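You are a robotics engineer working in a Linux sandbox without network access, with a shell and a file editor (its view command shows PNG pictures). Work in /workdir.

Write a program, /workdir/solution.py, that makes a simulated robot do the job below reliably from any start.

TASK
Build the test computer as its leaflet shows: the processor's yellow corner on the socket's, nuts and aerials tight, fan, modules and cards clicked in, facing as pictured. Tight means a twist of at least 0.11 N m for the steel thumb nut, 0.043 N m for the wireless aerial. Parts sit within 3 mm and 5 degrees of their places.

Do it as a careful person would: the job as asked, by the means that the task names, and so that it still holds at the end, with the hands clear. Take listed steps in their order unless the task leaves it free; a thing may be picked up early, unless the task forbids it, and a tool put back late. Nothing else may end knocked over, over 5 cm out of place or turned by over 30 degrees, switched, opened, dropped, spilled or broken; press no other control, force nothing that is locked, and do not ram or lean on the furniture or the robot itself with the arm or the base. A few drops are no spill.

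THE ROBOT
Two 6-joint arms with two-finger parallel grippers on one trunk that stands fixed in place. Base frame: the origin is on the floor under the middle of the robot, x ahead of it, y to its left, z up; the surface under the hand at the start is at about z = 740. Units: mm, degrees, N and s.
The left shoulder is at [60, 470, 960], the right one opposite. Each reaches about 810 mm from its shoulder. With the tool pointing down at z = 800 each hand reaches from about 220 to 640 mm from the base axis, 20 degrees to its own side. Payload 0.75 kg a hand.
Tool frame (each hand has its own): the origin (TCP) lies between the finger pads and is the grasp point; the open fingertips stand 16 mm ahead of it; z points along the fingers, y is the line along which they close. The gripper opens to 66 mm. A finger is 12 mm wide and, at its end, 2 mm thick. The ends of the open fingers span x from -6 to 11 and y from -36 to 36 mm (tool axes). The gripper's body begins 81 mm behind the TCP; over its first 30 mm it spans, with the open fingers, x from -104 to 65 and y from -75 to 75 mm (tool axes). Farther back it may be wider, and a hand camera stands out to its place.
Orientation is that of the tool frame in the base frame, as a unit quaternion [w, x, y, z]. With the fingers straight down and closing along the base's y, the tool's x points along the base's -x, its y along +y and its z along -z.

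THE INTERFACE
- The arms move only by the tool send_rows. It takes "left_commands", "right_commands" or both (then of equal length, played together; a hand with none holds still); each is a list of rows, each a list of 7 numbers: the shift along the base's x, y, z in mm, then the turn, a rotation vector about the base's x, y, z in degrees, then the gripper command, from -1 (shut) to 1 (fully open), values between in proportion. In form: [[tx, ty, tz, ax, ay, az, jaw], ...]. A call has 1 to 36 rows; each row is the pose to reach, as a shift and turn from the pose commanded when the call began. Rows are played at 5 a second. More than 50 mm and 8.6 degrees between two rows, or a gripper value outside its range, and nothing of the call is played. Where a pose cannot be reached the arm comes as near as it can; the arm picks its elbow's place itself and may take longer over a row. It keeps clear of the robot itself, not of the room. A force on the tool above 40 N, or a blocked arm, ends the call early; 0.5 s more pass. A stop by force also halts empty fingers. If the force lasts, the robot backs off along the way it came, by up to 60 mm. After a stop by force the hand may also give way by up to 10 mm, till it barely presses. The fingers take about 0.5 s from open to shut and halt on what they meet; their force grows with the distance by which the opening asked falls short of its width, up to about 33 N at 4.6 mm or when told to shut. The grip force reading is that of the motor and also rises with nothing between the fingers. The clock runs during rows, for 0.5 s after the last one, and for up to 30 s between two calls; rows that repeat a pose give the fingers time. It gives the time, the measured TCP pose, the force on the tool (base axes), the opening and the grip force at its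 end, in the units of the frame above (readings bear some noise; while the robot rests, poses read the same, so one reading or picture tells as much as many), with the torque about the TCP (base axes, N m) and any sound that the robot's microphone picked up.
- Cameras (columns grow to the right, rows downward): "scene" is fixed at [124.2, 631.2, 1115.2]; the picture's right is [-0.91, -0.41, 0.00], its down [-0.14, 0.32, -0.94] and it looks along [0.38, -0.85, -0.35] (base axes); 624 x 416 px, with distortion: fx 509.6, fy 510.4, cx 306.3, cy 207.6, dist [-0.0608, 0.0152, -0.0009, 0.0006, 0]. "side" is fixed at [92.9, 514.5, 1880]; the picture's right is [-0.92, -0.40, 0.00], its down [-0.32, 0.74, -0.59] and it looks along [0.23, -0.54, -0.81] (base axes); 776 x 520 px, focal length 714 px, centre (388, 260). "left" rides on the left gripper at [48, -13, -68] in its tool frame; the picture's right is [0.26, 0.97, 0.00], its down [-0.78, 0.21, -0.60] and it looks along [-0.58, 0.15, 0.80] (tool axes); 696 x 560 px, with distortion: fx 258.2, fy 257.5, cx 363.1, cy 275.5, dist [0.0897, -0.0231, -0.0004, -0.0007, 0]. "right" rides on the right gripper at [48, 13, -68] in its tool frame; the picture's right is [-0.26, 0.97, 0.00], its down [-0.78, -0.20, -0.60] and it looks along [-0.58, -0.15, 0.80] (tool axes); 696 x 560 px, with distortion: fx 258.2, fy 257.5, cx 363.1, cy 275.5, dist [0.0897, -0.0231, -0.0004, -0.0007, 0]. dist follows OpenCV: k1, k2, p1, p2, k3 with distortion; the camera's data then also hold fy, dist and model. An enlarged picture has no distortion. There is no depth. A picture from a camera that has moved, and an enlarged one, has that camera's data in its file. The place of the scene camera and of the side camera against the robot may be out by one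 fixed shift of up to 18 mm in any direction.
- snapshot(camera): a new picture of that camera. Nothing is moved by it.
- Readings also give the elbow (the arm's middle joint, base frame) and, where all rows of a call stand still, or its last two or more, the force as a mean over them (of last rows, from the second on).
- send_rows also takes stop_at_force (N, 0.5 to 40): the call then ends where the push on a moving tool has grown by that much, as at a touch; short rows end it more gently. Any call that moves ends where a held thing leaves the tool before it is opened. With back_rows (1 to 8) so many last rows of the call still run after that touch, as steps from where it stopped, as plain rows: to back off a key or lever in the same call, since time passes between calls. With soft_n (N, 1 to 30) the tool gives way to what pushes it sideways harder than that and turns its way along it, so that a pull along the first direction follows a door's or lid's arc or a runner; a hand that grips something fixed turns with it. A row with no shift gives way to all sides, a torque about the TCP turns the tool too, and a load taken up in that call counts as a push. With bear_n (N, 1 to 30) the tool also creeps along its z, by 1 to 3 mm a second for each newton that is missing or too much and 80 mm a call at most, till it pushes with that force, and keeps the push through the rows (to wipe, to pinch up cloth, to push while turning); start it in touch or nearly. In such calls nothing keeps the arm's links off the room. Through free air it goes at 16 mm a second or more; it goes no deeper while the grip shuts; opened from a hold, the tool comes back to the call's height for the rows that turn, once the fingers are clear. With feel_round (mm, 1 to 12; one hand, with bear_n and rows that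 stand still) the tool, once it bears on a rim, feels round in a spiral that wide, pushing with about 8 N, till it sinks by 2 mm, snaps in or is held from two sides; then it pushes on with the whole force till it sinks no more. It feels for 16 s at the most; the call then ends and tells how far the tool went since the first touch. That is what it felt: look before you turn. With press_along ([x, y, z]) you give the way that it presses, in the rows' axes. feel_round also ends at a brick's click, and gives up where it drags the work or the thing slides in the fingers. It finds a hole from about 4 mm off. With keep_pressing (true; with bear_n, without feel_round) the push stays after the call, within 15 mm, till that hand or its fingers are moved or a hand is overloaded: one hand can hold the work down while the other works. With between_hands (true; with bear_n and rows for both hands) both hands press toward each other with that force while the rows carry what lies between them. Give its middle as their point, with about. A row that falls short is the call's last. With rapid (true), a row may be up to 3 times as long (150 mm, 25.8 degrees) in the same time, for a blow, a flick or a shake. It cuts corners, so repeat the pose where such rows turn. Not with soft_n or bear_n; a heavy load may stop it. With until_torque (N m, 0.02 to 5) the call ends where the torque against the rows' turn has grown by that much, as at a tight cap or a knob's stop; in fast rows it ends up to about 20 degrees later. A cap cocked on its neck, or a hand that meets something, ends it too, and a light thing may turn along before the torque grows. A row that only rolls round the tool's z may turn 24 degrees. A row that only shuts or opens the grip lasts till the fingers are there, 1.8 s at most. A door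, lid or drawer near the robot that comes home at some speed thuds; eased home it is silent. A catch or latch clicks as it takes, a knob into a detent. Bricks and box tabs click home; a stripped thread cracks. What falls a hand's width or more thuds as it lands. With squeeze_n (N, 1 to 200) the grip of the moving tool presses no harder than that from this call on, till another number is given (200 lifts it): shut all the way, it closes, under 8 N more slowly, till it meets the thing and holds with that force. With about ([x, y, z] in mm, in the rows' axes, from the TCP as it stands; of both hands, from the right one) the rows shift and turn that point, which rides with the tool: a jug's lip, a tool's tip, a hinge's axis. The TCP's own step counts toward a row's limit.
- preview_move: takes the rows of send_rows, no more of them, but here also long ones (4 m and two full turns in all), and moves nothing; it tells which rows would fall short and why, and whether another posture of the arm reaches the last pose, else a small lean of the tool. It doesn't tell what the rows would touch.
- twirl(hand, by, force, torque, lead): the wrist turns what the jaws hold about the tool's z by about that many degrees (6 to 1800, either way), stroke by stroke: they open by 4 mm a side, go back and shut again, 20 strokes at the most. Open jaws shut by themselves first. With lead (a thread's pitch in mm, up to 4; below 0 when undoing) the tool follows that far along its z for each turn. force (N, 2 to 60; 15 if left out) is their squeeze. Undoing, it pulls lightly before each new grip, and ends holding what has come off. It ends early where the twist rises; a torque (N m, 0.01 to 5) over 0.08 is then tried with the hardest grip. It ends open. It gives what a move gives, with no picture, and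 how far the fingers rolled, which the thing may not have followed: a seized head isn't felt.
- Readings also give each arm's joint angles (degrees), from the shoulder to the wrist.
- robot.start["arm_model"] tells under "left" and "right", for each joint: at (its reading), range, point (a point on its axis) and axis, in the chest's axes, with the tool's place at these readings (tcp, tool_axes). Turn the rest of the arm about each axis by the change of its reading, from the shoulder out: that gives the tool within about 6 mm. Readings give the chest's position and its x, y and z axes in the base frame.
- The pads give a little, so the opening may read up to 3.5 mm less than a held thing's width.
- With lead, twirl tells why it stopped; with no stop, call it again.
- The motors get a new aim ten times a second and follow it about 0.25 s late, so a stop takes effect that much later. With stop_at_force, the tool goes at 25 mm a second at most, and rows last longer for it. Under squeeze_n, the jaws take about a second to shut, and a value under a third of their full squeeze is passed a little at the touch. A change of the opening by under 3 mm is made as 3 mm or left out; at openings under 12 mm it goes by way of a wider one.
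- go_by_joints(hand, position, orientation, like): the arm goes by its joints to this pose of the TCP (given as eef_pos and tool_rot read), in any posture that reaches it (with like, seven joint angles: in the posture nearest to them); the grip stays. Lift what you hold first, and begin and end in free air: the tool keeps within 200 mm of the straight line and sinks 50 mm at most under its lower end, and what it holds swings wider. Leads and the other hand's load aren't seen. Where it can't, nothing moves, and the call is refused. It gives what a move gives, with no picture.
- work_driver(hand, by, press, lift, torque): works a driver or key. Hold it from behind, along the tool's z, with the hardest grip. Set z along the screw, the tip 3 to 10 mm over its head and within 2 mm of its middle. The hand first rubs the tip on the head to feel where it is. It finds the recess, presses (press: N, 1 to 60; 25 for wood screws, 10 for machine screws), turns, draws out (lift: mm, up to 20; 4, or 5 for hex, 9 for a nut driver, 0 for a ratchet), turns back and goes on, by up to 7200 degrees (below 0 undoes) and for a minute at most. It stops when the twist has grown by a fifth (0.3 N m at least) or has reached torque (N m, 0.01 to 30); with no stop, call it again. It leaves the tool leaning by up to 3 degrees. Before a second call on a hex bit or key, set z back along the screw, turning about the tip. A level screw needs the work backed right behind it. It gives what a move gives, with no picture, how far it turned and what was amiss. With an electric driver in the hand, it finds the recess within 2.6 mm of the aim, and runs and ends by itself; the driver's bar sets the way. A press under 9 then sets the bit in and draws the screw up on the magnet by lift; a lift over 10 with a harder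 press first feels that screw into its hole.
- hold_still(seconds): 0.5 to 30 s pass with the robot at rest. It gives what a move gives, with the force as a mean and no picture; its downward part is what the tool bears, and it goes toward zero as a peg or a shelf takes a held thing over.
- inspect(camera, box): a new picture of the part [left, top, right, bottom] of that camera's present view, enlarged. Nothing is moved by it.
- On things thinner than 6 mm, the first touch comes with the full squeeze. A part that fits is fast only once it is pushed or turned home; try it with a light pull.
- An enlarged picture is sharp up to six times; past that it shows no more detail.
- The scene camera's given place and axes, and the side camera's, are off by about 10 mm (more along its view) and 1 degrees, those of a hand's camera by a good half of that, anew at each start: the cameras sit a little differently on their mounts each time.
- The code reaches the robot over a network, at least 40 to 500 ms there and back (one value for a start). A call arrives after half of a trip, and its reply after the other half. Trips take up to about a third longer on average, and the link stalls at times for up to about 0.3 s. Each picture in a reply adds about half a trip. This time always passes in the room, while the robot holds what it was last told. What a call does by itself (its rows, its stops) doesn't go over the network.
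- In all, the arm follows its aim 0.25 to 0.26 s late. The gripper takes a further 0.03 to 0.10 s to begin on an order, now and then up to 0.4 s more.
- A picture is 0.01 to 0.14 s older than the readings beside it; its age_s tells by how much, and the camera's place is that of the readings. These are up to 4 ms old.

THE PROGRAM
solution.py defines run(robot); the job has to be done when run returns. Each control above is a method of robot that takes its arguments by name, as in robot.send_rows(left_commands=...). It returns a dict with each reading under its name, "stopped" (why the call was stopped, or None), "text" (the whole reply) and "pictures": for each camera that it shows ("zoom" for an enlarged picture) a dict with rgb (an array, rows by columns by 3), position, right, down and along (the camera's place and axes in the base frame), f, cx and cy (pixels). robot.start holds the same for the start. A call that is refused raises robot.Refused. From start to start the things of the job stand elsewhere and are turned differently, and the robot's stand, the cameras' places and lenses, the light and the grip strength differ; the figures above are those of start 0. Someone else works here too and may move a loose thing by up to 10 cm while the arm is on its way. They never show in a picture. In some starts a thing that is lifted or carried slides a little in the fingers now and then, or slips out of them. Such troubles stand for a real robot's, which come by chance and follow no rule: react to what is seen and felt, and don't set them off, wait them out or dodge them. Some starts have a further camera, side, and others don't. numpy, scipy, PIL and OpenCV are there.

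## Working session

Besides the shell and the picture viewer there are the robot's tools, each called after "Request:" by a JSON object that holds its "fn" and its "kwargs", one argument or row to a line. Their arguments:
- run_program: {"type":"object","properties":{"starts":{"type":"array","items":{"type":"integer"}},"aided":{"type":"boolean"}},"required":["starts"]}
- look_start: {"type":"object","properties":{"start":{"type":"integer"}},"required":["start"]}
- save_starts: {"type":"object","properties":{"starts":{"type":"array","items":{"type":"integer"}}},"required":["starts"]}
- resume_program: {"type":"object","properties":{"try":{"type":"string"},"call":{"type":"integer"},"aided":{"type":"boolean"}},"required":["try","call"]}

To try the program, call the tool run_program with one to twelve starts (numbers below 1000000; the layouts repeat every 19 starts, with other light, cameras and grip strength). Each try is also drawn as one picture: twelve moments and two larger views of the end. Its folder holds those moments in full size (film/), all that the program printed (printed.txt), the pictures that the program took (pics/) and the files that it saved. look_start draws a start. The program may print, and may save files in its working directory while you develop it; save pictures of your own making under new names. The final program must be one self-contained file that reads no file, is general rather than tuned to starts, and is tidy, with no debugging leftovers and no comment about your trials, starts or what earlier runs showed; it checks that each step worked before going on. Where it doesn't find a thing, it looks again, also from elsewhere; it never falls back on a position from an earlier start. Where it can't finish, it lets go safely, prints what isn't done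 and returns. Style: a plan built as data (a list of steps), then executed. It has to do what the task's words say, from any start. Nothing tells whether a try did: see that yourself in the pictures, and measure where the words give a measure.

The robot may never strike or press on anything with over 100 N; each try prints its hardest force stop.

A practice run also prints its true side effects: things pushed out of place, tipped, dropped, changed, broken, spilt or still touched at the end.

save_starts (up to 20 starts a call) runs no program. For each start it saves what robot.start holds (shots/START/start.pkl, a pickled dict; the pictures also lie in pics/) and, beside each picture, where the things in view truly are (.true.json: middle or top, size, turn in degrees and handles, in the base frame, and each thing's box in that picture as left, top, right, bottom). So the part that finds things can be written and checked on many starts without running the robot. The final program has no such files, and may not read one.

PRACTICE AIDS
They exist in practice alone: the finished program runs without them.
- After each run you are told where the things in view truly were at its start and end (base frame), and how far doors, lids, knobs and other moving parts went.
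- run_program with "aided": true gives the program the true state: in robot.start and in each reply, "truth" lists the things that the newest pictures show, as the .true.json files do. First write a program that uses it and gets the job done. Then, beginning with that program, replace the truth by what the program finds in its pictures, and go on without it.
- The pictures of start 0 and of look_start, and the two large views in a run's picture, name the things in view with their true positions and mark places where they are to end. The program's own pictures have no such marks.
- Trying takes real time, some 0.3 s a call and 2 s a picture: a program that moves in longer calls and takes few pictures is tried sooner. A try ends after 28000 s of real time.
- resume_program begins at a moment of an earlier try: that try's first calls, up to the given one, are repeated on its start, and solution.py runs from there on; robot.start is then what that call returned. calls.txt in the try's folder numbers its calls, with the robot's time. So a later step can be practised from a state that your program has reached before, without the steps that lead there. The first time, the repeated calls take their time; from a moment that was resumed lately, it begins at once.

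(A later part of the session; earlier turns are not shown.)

```bash
cd /workdir && wc -l src/*.py && cat src/j_arm.py src/k_cell.py
```

```text
   104 src/a_geom.py
   156 src/b_shape.py
   144 src/c_view.py
    35 src/d_fit.py
    54 src/e_board.py
    62 src/f_parts.py
    77 src/g_hand.py
   113 src/h_sight.py
   219 src/i_search.py
   169 src/j_arm.py
   326 src/k_cell.py
   121 src/l_survey.py
   138 src/m_grips.py
   148 src/n_scene.py
   188 src/o_plan.py
   199 src/p_hold.py
   218 src/q_build.py
   117 src/r_run.py
  2588 total
from i_search import *


# ---------------------------------------------------------------- the arms

OFFSET, HAND = 59.55, 199.74
LIMITS = np.array([(-120, 120), (-70, 68.5), (23, 158), (-165, 165), (14, 121), (-165, 165)], float)
STIFFNESS = np.radians([60, 290, 220, 10, 37, 10])     # N m per degree
CALIBRATION_SPREAD = np.r_[[60] * 3, 1, 1, 20, [2] * 6, [0.2] * 3, [0.7] * 3, [0.15] * 3]


def chain(sign, joints):
    """The tool's pose in the robot's base frame, with a point on each joint's axis and those axes."""
    rotation, place = np.eye(3), np.array([60, -470 * sign, 960.0])
    points, axes = [], []
    for index, link in enumerate(((0, 0, 0), (OFFSET, 0, 300), (0, 0, 300), (0, 0, 0), (0, 0, 0), (0, 0, HAND))):
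        axis = np.array((0, 1.0, 0) if index in (1, 2, 4) else (0, 0, sign))
        points.append(place)
        axes.append(rotation @ axis)
        rotation = rotation @ turn(axis * joints[index])
        place = place + rotation @ link
    return pose(place, rotation), np.array(points), np.array(axes)


def unchain(sign, frames):
    """Joint angles for one or many tool poses in the robot's base frame; not a number where out of reach."""
    wrist = frames[..., :3, 3] - HAND * frames[..., :3, 2] - [60, -470 * sign, 960]
    upper, span = np.hypot(OFFSET, 300), norm(wrist, axis=-1)
    span = np.where((span < upper + 300) & (span > 10), span, np.nan)
    swing, bend = np.arctan2(wrist[..., 1], wrist[..., 0]), np.arctan2(OFFSET, 300)
    shoulder = np.arccos(wrist[..., 2] / span) - np.arccos((upper ** 2 + span ** 2 - 9e4) / (2 * upper * span)) - bend
    elbow = np.pi - np.arccos((upper ** 2 + 9e4 - span ** 2) / (600 * upper)) + bend
    cos, sin, pitch = np.cos(swing)[..., None], np.sin(swing)[..., None], (shoulder + elbow)[..., None]
    ahead, y = cos * frames[..., 0, :3] + sin * frames[..., 1, :3], cos * frames[..., 1, :3] - sin * frames[..., 0, :3]
    x = np.cos(pitch) * ahead - np.sin(pitch) * frames[..., 2, :3]
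    z = np.sin(pitch) * ahead + np.cos(pitch) * frames[..., 2, :3]
    return np.degrees(np.stack([sign * swing, shoulder, elbow, sign * np.arctan2(y[..., 2], x[..., 2]),
                                np.arccos(np.clip(z[..., 2], -1, 1)), sign * np.arctan2(z[..., 1], -z[..., 0])], -1))


def torques(points, axes, place, force):
    """The joint torques (N m) that a force at a place makes."""
    return (np.cross(place - points, force) * axes).sum(1) / 1000


def weight_torques(sign, joints):
    """The torques that the arm's own weight makes."""
    tool, points, axes = chain(sign, joints)
    links = ((7.85, (points[1] + points[2]) / 2, 2), (8.83, (points[2] + points[3]) / 2, 3),
             (8.83, points[3] + 100 * tool[:3, 2], 6))
    return sum(torques(points, axes, place, (0, 0, -weight)) * (np.arange(6) < count) for weight, place, count in links)


class Arm:
    """One arm: what it reads, what it was told, and how its readings relate to the world."""

    def __init__(self, side, reply):
        self.side, self.sign = side, 1 if side == "right" else -1
        s = self.sign
        self.mount = pose((48, 13 * s, -68), square(np.array(
            [(-0.2578 * s, 0.9662, 0), (-0.7749, -0.2066 * s, -0.5974), (-0.5772, -0.1542 * s, 0.8019)]).T))
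        self.mount = nudged(self.mount, np.array([-0.4, -0.42 * s, 0.15, -0.01 * s, 0.045, -0.1 * s]))
        self.eye, self.mat = self.mount, None
        self.rough_base, self.errors, self.sightings = pose((0, 0, -TABLE)), np.zeros(21), []
        self.local = np.eye(4)      # what the last picture showed to be amiss just here
        self.held, self.in_hand, self.grip, self.width, self.jaw = None, None, None, 0.0, OPEN
        self.hold_failed = False
        self.rest = np.array([5, -32, 118, 0, 85, 5.0])
        self.note(reply)
        self.start_afresh()

    def start_afresh(self):
        """Takes the pose that is read for the one that was asked."""
        self.aim, self.lean, self.trim = self.read, np.zeros(6), np.zeros(6)
        self.command = chain(self.sign, self.read + self.lag(self.read, self.lean))[0]

    def note(self, reply):
        w, x, y, z = reply[self.side + "_tool_rot"]
        frame = pose(reply[self.side + "_eef_pos"], Rotation.from_quat([x, y, z, w]).as_matrix())
        self.read = unchain(self.sign, frame)
        self.gap = reply[self.side + "_finger_gap"]

    @property
    def base(self):
        return self.local @ nudged(self.rough_base, self.errors[:6])

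    @property
    def shoulder(self):
        return carry(self.base, [60, -470 * self.sign, 960])

    def bend(self, read):
        """By how much the joints truly differ from their readings."""
        load = weight_torques(self.sign, read)
        return self.errors[6:12] + np.insert(self.errors[12:15], [0, 2, 3], 0) * load

    def tool_at(self, read):
        return self.base @ chain(self.sign, read + self.bend(read))[0] @ nudged(np.eye(4), self.errors[15:])

    @property
    def tool(self):
        return self.tool_at(self.read)

    def true_joints(self, frames):
        return unchain(self.sign, inverse(self.base) @ frames @ inverse(nudged(np.eye(4), self.errors[15:])))

    def margin(self, frames):
        """How many degrees the joints stay within their limits at one or many poses."""
        joints, errors = self.true_joints(frames), self.errors[6:12]
        low, high = LIMITS[:, 0] + np.maximum(errors, 0), LIMITS[:, 1] + np.minimum(errors, 0)
        return np.nan_to_num(np.minimum(joints - low, high - joints).min(-1), nan=-99)

    def read_for(self, frame):
        joints = self.true_joints(frame)
        return joints - self.bend(joints - self.errors[6:12]) if np.isfinite(joints).all() else joints

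    def lag(self, read, lean):
        """How far the command has to lead each joint, against its sag and its friction on the side it leans to."""
        load = weight_torques(self.sign, read)
        friction = np.array([0.13, 0.1 * abs(load[1]), 0.3, 0.04, 0.08, 0.04])
        return load * [0, -0.142, -0.105, -0.5, -0.37, 0] + lean * friction

    def correction(self, miss):
        """The change of the joints that makes up for a small miss, sparing those that have much friction."""
        tool, points, axes = chain(self.sign, self.read)
        slopes = np.c_[np.radians(np.cross(axes, tool[:3, 3] - points)), axes].T
        back = self.base[:3, :3].T
        weight = slopes.T @ trust(0.2, 0.4)
        return np.linalg.solve(weight @ slopes + np.diag(np.array([0.2, 0.4, 0.2, 1, 1, 1]) ** -2.0),
                               weight @ np.r_[back @ miss[:3], back @ miss[3:]])

    def learn(self, read, apparent, information):
        """Fits the arm's errors to all sightings of the mainboard, given where it has just seemed to lie."""
        tool = inverse(apparent) @ self.tool_at(read)
        about_tool = np.eye(6)
        about_tool[:3, 3:] = np.radians(np.cross(tool[:3, 3], np.eye(3))).T
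        scatter = np.linalg.inv(information) + about_tool @ np.linalg.inv(trust(0.35, 0.06)) @ about_tool.T
        self.sightings.append((read, tool, np.linalg.inv(scatter)))
        for _ in range(3 if len(self.sightings) < 4 else 1):
            belief = np.diag(CALIBRATION_SPREAD ** -2.0)
            pull = -belief @ self.errors
            for joints, seen, weight in self.sightings[:12] + self.sightings[12:][-30:]:
                slopes, miss = self._slopes(joints), offset(np.eye(4), self.tool_at(joints) @ inverse(seen))
                weight = weight / (1 + (len(self.sightings) > 3) * miss @ weight @ miss / 60)
                belief += slopes.T @ weight @ slopes
                pull -= slopes.T @ weight @ miss
            self.errors = self.errors + np.linalg.solve(belief, pull)

    def rebase(self, change):
        """Carries what is known of the arm over into a new frame of the world."""
        self.rough_base = nudged(change @ nudged(self.rough_base, self.errors[:6]), -self.errors[:6])
        self.sightings = [(read, change @ tool, weight) for read, tool, weight in self.sightings]

    def _slopes(self, read):
        """How the tool moves, as a shift and turn about the world's origin, with each of the errors."""
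        base, load = self.base, weight_torques(self.sign, read)
        tool, points, axes = chain(self.sign, read + self.bend(read))
        tool, axes = base @ tool, axes @ base[:3, :3].T

        def turning(places, about):
            return np.c_[np.radians(np.cross(places, about)), about]
        joints = turning(carry(base, points), axes)
        return np.vstack([np.eye(3, 6), turning(base[:3, 3], np.eye(3)), joints, (joints * load[:, None])[[1, 2, 4]],
                          np.c_[tool[:3, :3].T, np.zeros((3, 3))], turning(tool[:3, 3], tool[:3, :3].T)]).T

    def link_balls(self, read):
        """Balls along the upper arm and the forearm."""
        points = carry(self.base, chain(self.sign, read + self.errors[6:12])[1])
        return np.c_[np.vstack([np.linspace(points[1], points[2], 6), np.linspace(points[2], points[3], 7)[1:]]),
                     np.full(12, 45)]
from j_arm import *


# ---------------------------------------------------------------- moving among the things

class Setback(Exception):
    """A step did not go as planned; the message says how."""


class Stopped(Setback):
    """The robot has ended a move early."""


class NoWay(Setback):
    """An arm cannot get to a pose through free air."""


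class NoRoom(Setback):
    """No hand can get at a part."""


class Thing:
    """Something on the table, with its pose where that is known."""

    def __init__(self, name, shape, frame=None, kind=None, veil=0.0, fitted=False):
        self.name, self.shape, self.frame, self.kind, self.veil = name, shape, frame, kind, veil
        self.holders = kind.holders if kind else []
        self.holder, self.fitted = None, fitted     # a thing that is fitted moves with the mainboard

    @property
    def middle(self):
        return carry(self.frame, self.shape.middle)


def ball_gap(balls, others):
    """The least distance from each set of balls to some other balls."""
    flat = balls.reshape(-1, 4)
    gaps = [(cdist(flat[first:first + 8000, :3], others[:, :3]) - others[:, 3]).min(1) for first in range(0, len(flat), 8000)]
    return (np.concatenate(gaps).reshape(balls.shape[:-1]) - balls[..., 3]).min(-1)


class Cell:
    """The robot and what it knows of the table."""

    def __init__(self, robot):
        self.robot = robot
        self.arms = [Arm(side, robot.start) for side in ("left", "right")]
        self.things, self.grips, self.heard = [], {}, ""
        for arm in self.arms:
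            self.anchor(arm)

    def other(self, arm):
        return self.arms[1 - self.arms.index(arm)]

    def call(self, control, **arguments):
        try:
            reply = getattr(self.robot, control)(**arguments)
        except self.robot.Refused as refusal:
            raise Setback(f"the robot has refused: {refusal}") from refusal
        for arm in self.arms:
            arm.note(reply)
            if arm.held and arm.held.holder is arm:
                arm.held.frame = arm.tool @ arm.in_hand
        self.heard += reply["text"]
        return reply

    def anchor(self, arm):
        """Commands the pose that holds an arm where it stands, as all later rows count from the commanded pose."""
        arm.start_afresh()
        x, y, z, w = Rotation.from_matrix(arm.command[:3, :3]).as_quat()
        with contextlib.suppress(Setback):
            self.call("go_by_joints", hand=arm.side, position=arm.command[:3, 3].tolist(), orientation=[w, x, y, z],
                      like=np.insert(arm.read, 2, 0).tolist())

    def room(self, balls, skip=()):
        """How far each ball is from the table and from the things that lie on it, up to 30 mm."""
        flat = balls.reshape(-1, 4)
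        room = np.minimum(flat[:, 2] - flat[:, 3], 30)
        for thing in self.things:
            if thing.frame is None or thing in skip or any(arm.held is thing for arm in self.arms):
                continue
            shape = thing.shape
            top = carry(thing.frame, shape.corners)[:, 2].max()
            near = np.nonzero(flat[:, 2] - flat[:, 3] - top < room)[0]
            local = carry(inverse(thing.frame), flat[near, :3])
            close = norm(local - np.clip(local, shape.low, shape.high), axis=1) - flat[near, 3] < room[near]
            near, local = near[close], local[close]
            for part in range(0, len(near), 8000):
                some = near[part:part + 8000]
                room[some] = np.minimum(room[some], depth_in(shape.solids, local[part:part + 8000]).min(1) - flat[some, 3])
        return room.reshape(balls.shape[:-1])

    def load_balls(self, arm, gap=None):
        """Balls that fill a gripper and what it holds, in its tool frame."""
        balls = hand_balls(arm.sign, arm.gap if gap is None else gap)
        return np.vstack([balls, carry_balls(arm.in_hand, arm.held.shape.balls)]) if arm.held else balls

    def arm_balls(self, arm, with_load=True):
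        balls = self.load_balls(arm) if with_load else hand_balls(arm.sign, arm.gap)
        return np.vstack([carry_balls(arm.tool, balls), arm.link_balls(arm.read)])

    def send(self, arm, reads, gaps=None, loads=None, relax=False, **options):
        """Plays joint readings to be reached, one a row, with the jaws' openings and the joint torques to push with.

        With relax, the command ends in the middle of the joints' friction, where they do not creep.
        """
        poses = []
        for index, read in enumerate(reads):
            arm.lean = np.clip(arm.lean + (read - arm.aim) / 0.08, -1, 1)
            arm.trim = arm.trim * np.exp(-np.abs(read - arm.aim).max() / 25)
            arm.aim = read
            aim = read + arm.lag(read, arm.lean) + arm.trim + (0 if loads is None else loads[index] / STIFFNESS)
            poses.append(chain(arm.sign, aim)[0])
        if relax:
            arm.lean = arm.lean * 0.0
            poses.append(chain(arm.sign, arm.aim + arm.lag(arm.aim, arm.lean) + arm.trim)[0])
        gaps = [arm.jaw] * len(poses) if gaps is None else gaps
        rows, last = [], arm.command
        for frame, gap in zip(poses, gaps):
            distance, angle = apart(last, frame)
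            rows += [(step, gap) for step in between(last, frame, int(max(distance / 48, angle / 8.3)) + 1)]
            last = frame
        while rows:
            count = next((index for index, (frame, _) in enumerate(rows[:36]) if apart(arm.command, frame)[1] > 160), 36)
            batch, rows = rows[:count], rows[count:]
            commands = [[*offset(arm.command, frame), float(np.clip(gap / 33 - 1, -1, 1))] for frame, gap in batch]
            reply = self.call("send_rows", **{arm.side + "_commands": commands}, **options)
            arm.command, arm.jaw = batch[-1]
            if reply["stopped"]:
                self.anchor(arm)
                raise Stopped(f"the {arm.side} arm was {reply['stopped']}")
        return reply

    def line(self, arm, frame, pace=12, **options):
        """Moves the tool straight to a pose, by so many millimetres a row."""
        start = arm.tool_at(arm.aim)
        distance, angle = apart(start, frame)
        reads = [arm.read_for(step) for step in between(start, frame, int(max(distance, 4 * angle) / pace) + 1)]
        if not np.isfinite(reads).all():
            raise Setback(f"the {arm.side} arm does not reach")
        return self.send(arm, reads + reads[-1:] * 2, **options)

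    def trim(self, arm, share=0.6):
        """Corrects the commands to come by a share of how far the tool now is from its aim."""
        change = share * arm.correction(offset(arm.tool, arm.tool_at(arm.aim)))
        arm.lean = np.where(np.abs(change) > 0.15, np.sign(change), arm.lean)
        arm.trim = np.clip(arm.trim + change, -1.5, 1.5)

    def close_in(self, arm, frame, direction, stops=(9, 4), relax=False):
        """Comes to a pose along a direction, stopping short of it to make up for the arm's sag and friction."""
        direction = np.asarray(direction)
        if (frame[:3, 3] - arm.tool[:3, 3]) @ direction < stops[0] + 3:
            self.line(arm, shifted(frame, -(stops[0] + 6) * direction), 7)
        for short in stops:
            self.line(arm, shifted(frame, -short * direction), 7)
            self.trim(arm)
        return self.line(arm, frame, 5, relax=relax)

    def land(self, arm, frame, direction, stops, points, tolerance):
        """Closes in on a pose till some points of the tool miss their places by little, sideways and along the way.

        Gives whether they came near; if not, something is in the way.
        """
        blocked = 0
        for attempt in range(5):
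            self.close_in(arm, frame, direction, stops if attempt == 0 else stops[-2:], relax=True)
            miss = carry(arm.tool, points) - carry(frame, points)
            along = miss @ direction
            miss = np.array([norm(miss - np.outer(along, direction), axis=1).max(), abs(along.mean())])
            blocked += miss.max() > 3
            if (miss < np.multiply(tolerance, 1 + 0.25 * attempt)).all() or blocked > 1:
                break
        return miss.max() < 3

    def way_is_free(self, arm, start, end, meeting):
        """Whether a way that is straight in the joints leaves room; less will do near its ends."""
        count = int(np.abs((end - start) * [1, 1, 0.8, 0.4, 0.4, 0.3]).max() / 1.5) + 2
        reads = np.linspace(start, end, count)
        base, bend = arm.base, arm.bend((start + end) / 2)
        balls = carry_balls(np.array([base @ chain(arm.sign, read + bend)[0] for read in reads]), self.load_balls(arm))
        gone, left = (norm(balls[..., :3] - balls[index, :, :3], axis=-1) for index in (0, -1))
        room = self.room(balls)
        if (room < np.minimum(np.minimum(room[0] + 0.25 * gone, np.maximum(room[-1], 0) + 0.25 * left) - 1.5, 16)).any():
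            return False
        others = self.arm_balls(self.other(arm))
        others = others[others[:, 3] > 4]
        if ball_gap(np.array([arm.link_balls(read) for read in reads[::3]]), others).min() < 12:
            return False
        large = balls[0, :, 3] > 4
        room = ball_gap(balls[:, large, None], others)
        near_end = np.maximum(room[-1], 3) + 0.3 * left[:, large] if meeting else np.inf
        return (room > np.minimum(np.minimum(room[0] + 0.3 * gone[:, large], near_end) - 1.5, 24)).all()

    def raised(self, arm, read, height):
        """The posture that lifts the tool by a height, drawn toward the shoulder as far as its reach needs."""
        tool = arm.tool_at(read)
        inward = unit((arm.shoulder - tool[:3, 3]) * [1, 1, 0])
        for draw in (0, 20, 50, 100):
            frame = shifted(tool, draw * inward + [0, 0, height])
            if arm.margin(frame) > -4:
                return arm.read_for(frame)
        return read - np.array([0, 0.12, 0, 0, 0, 0]) * height

    def route(self, arm, goal, meeting=False):
        """Postures by which an arm gets to a posture without touching anything, or None."""
        known = {}

        def free(start, end):
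            key = start.tobytes() + end.tobytes()
            if key not in known:
                known[key] = self.way_is_free(arm, start, end, meeting and end is goal)
            return known[key]
        heights = sorted(itertools.product((0, 40, 90, 160), repeat=2), key=sum)
        for by_way_of in ([], [arm.rest]) if np.isfinite(goal).all() else ():
            for up, down in heights:
                way = ([arm.aim] + [self.raised(arm, arm.aim, up)] * (up > 0) + by_way_of
                       + [self.raised(arm, goal, down)] * (down > 0) + [goal])
                if all(free(start, end) for start, end in zip(way, way[1:])):
                    return way
        return None

    def go(self, arm, goal):
        """Takes an arm to a posture through free air, moving the other arm aside if need be."""
        other = self.other(arm)
        way = self.route(arm, goal, other.held is not None)
        if way is None and not other.held and np.abs(other.read - other.rest).max() > 5:
            self.follow(other, self.route(other, other.rest))
            way = self.route(arm, goal)
        if way is None and self.room(carry_balls(arm.tool, self.load_balls(arm))).min() < 2:
            self.send(arm, list(np.linspace(arm.aim, self.raised(arm, arm.aim, 40), 9)[1:]), relax=True)
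            way = self.route(arm, goal, other.held is not None)
        self.follow(arm, way)

    def follow(self, arm, way):
        if way is None:
            raise NoWay(f"no free way for the {arm.side} arm")
        reads, arm.local = [], np.eye(4)
        for start, end in zip(way, way[1:]):
            sweep = np.abs((end - start) * [10, 10, 8, 5, 5, 4.5]).max()
            count = int(sweep / (26 if arm.held else 36)) + 2
            share = np.arange(1, count + 1) / count
            reads += list(start + np.outer(share - 0.09 * np.sin(2 * np.pi * share), end - start))
        self.send(arm, reads + reads[-1:] * 2, relax=True)

    def travel(self, arm, frame):
        self.go(arm, arm.read_for(frame))

    def press(self, arm, frames, point, forces):
        """Goes through some poses while it pushes down, at a point of the world, with a force for each."""
        reads = [arm.read_for(frame) for frame in frames]
        if not np.isfinite(reads).all():
            raise Setback(f"the {arm.side} arm does not reach")
        _, points, axes = chain(arm.sign, reads[-1])
        load = torques(points, axes, carry(inverse(arm.base), point), -arm.base[2, :3])
        return self.send(arm, reads, loads=np.outer(np.broadcast_to(forces, len(reads)), load))

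    def jaws(self, arm, gap, **options):
        """Opens or shuts a gripper where it stands."""
        commands = [[0.0] * 6 + [float(np.clip(gap / 33 - 1, -1, 1))]] * 2
        arm.jaw = gap
        return self.call("send_rows", **{arm.side + "_commands": commands}, **options)

    # ------------------------------------------------------------ looking

    def view_of(self, arm, picture):
        """A hand camera's picture, placed in the world, and the joint readings that it was taken at."""
        camera = pose(picture["position"], square(np.stack([picture[axis] for axis in ("right", "down", "along")], 1)))
        read = unchain(arm.sign, camera @ inverse(arm.mount))
        view = View(picture, arm.tool_at(read) @ arm.eye)
        view.arm, view.read, view.picture, view.mat = arm, read, picture, arm.mat
        mask_fingers(view, arm.tool_at(read), arm.gap)
        other = self.other(arm)
        balls = np.vstack([carry_balls(other.tool, BODY_BALLS), other.link_balls(other.read)])
        for *middle, radius in carry_balls(inverse(view.camera), balls):
            if middle[2] > 0.5 * norm(middle):
                cv2.circle(view.free, view.pixels(np.array(middle)).astype(int).tolist(),
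                           int(view.focal[0] * radius / middle[2]), 0, -1)
        mask_fingers(view, other.tool, other.gap, 1.5)
        return view

    def look(self, arm, doubt=(2, 0.3)):
        """Takes a picture; where the mainboard shows in it, the arm's errors are learnt from that."""
        arm.local = np.eye(4)
        view = self.view_of(arm, self.robot.snapshot(camera=arm.side)["pictures"][arm.side])
        found = board_by_specks(view, *doubt, tries=int(20 + 60 * doubt[1]))
        if (found is None or found[1] < 14) and specks_in_sight(view.camera) > 40:
            found = board_by_specks(view, doubt[0] + 6, doubt[1] + 0.7, tries=80)
        view.anchored = found is not None and found[1] >= 14
        view.doubt = 0.15 if view.anchored else 0.7
        if view.anchored:
            view.camera = inverse(found[0]) @ view.camera
            arm.learn(view.read, self.follow_board(found[0]) @ found[0], found[2])
            arm.local = view.camera @ inverse(arm.tool_at(view.read) @ arm.eye)
        return view

    def follow_board(self, apparent):
        """Where the mainboard has slid, moves the world's frame with it; gives that change of frame."""
        slide = offset(np.eye(4), apparent) * [1, 1, 0, 0, 0, 1]
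        if norm(slide * [1, 1, 0, 0, 0, 2]) < 2 or not any(thing.fitted for thing in self.things):
            return np.eye(4)
        change = inverse(nudged(np.eye(4), slide))
        for thing in self.things:
            if thing.frame is not None and not thing.fitted:
                thing.frame = change @ thing.frame
        for arm in self.arms:
            arm.rebase(change)
        return change

    def zoom(self, view, points, margin=8):
        """Adds to a view that was just taken an enlarged picture of some points, where that shows more."""
        pixels = view.project(points)
        low, high = np.maximum(pixels.min(0) - margin, 0), np.minimum(pixels.max(0) + margin, view.size - 1)
        share = max(((high - low) / view.size).max(), 1 / 6)
        if (high <= low).any() or share > 0.6:
            return view
        half = share * (view.size - 1) / 2
        middle = np.clip((low + high) / 2, half, view.size - 1 - half)
        corners = np.r_[middle - half, middle + half].round().astype(int).tolist()
        picture = self.robot.inspect(camera=view.arm.side, box=corners)["pictures"]["zoom"]
        scale = 0.5 if share < 0.3 else 0.75
        view.close = self.view_of(view.arm, dict(
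            picture, rgb=cv2.resize(picture["rgb"], None, fx=scale, fy=scale, interpolation=cv2.INTER_AREA),
            f=picture["f"] * scale, fy=picture.get("fy", picture["f"]) * scale,
            cx=(picture["cx"] + 0.5) * scale - 0.5, cy=(picture["cy"] + 0.5) * scale - 0.5))
        view.close.doubt = view.doubt
        return view
```

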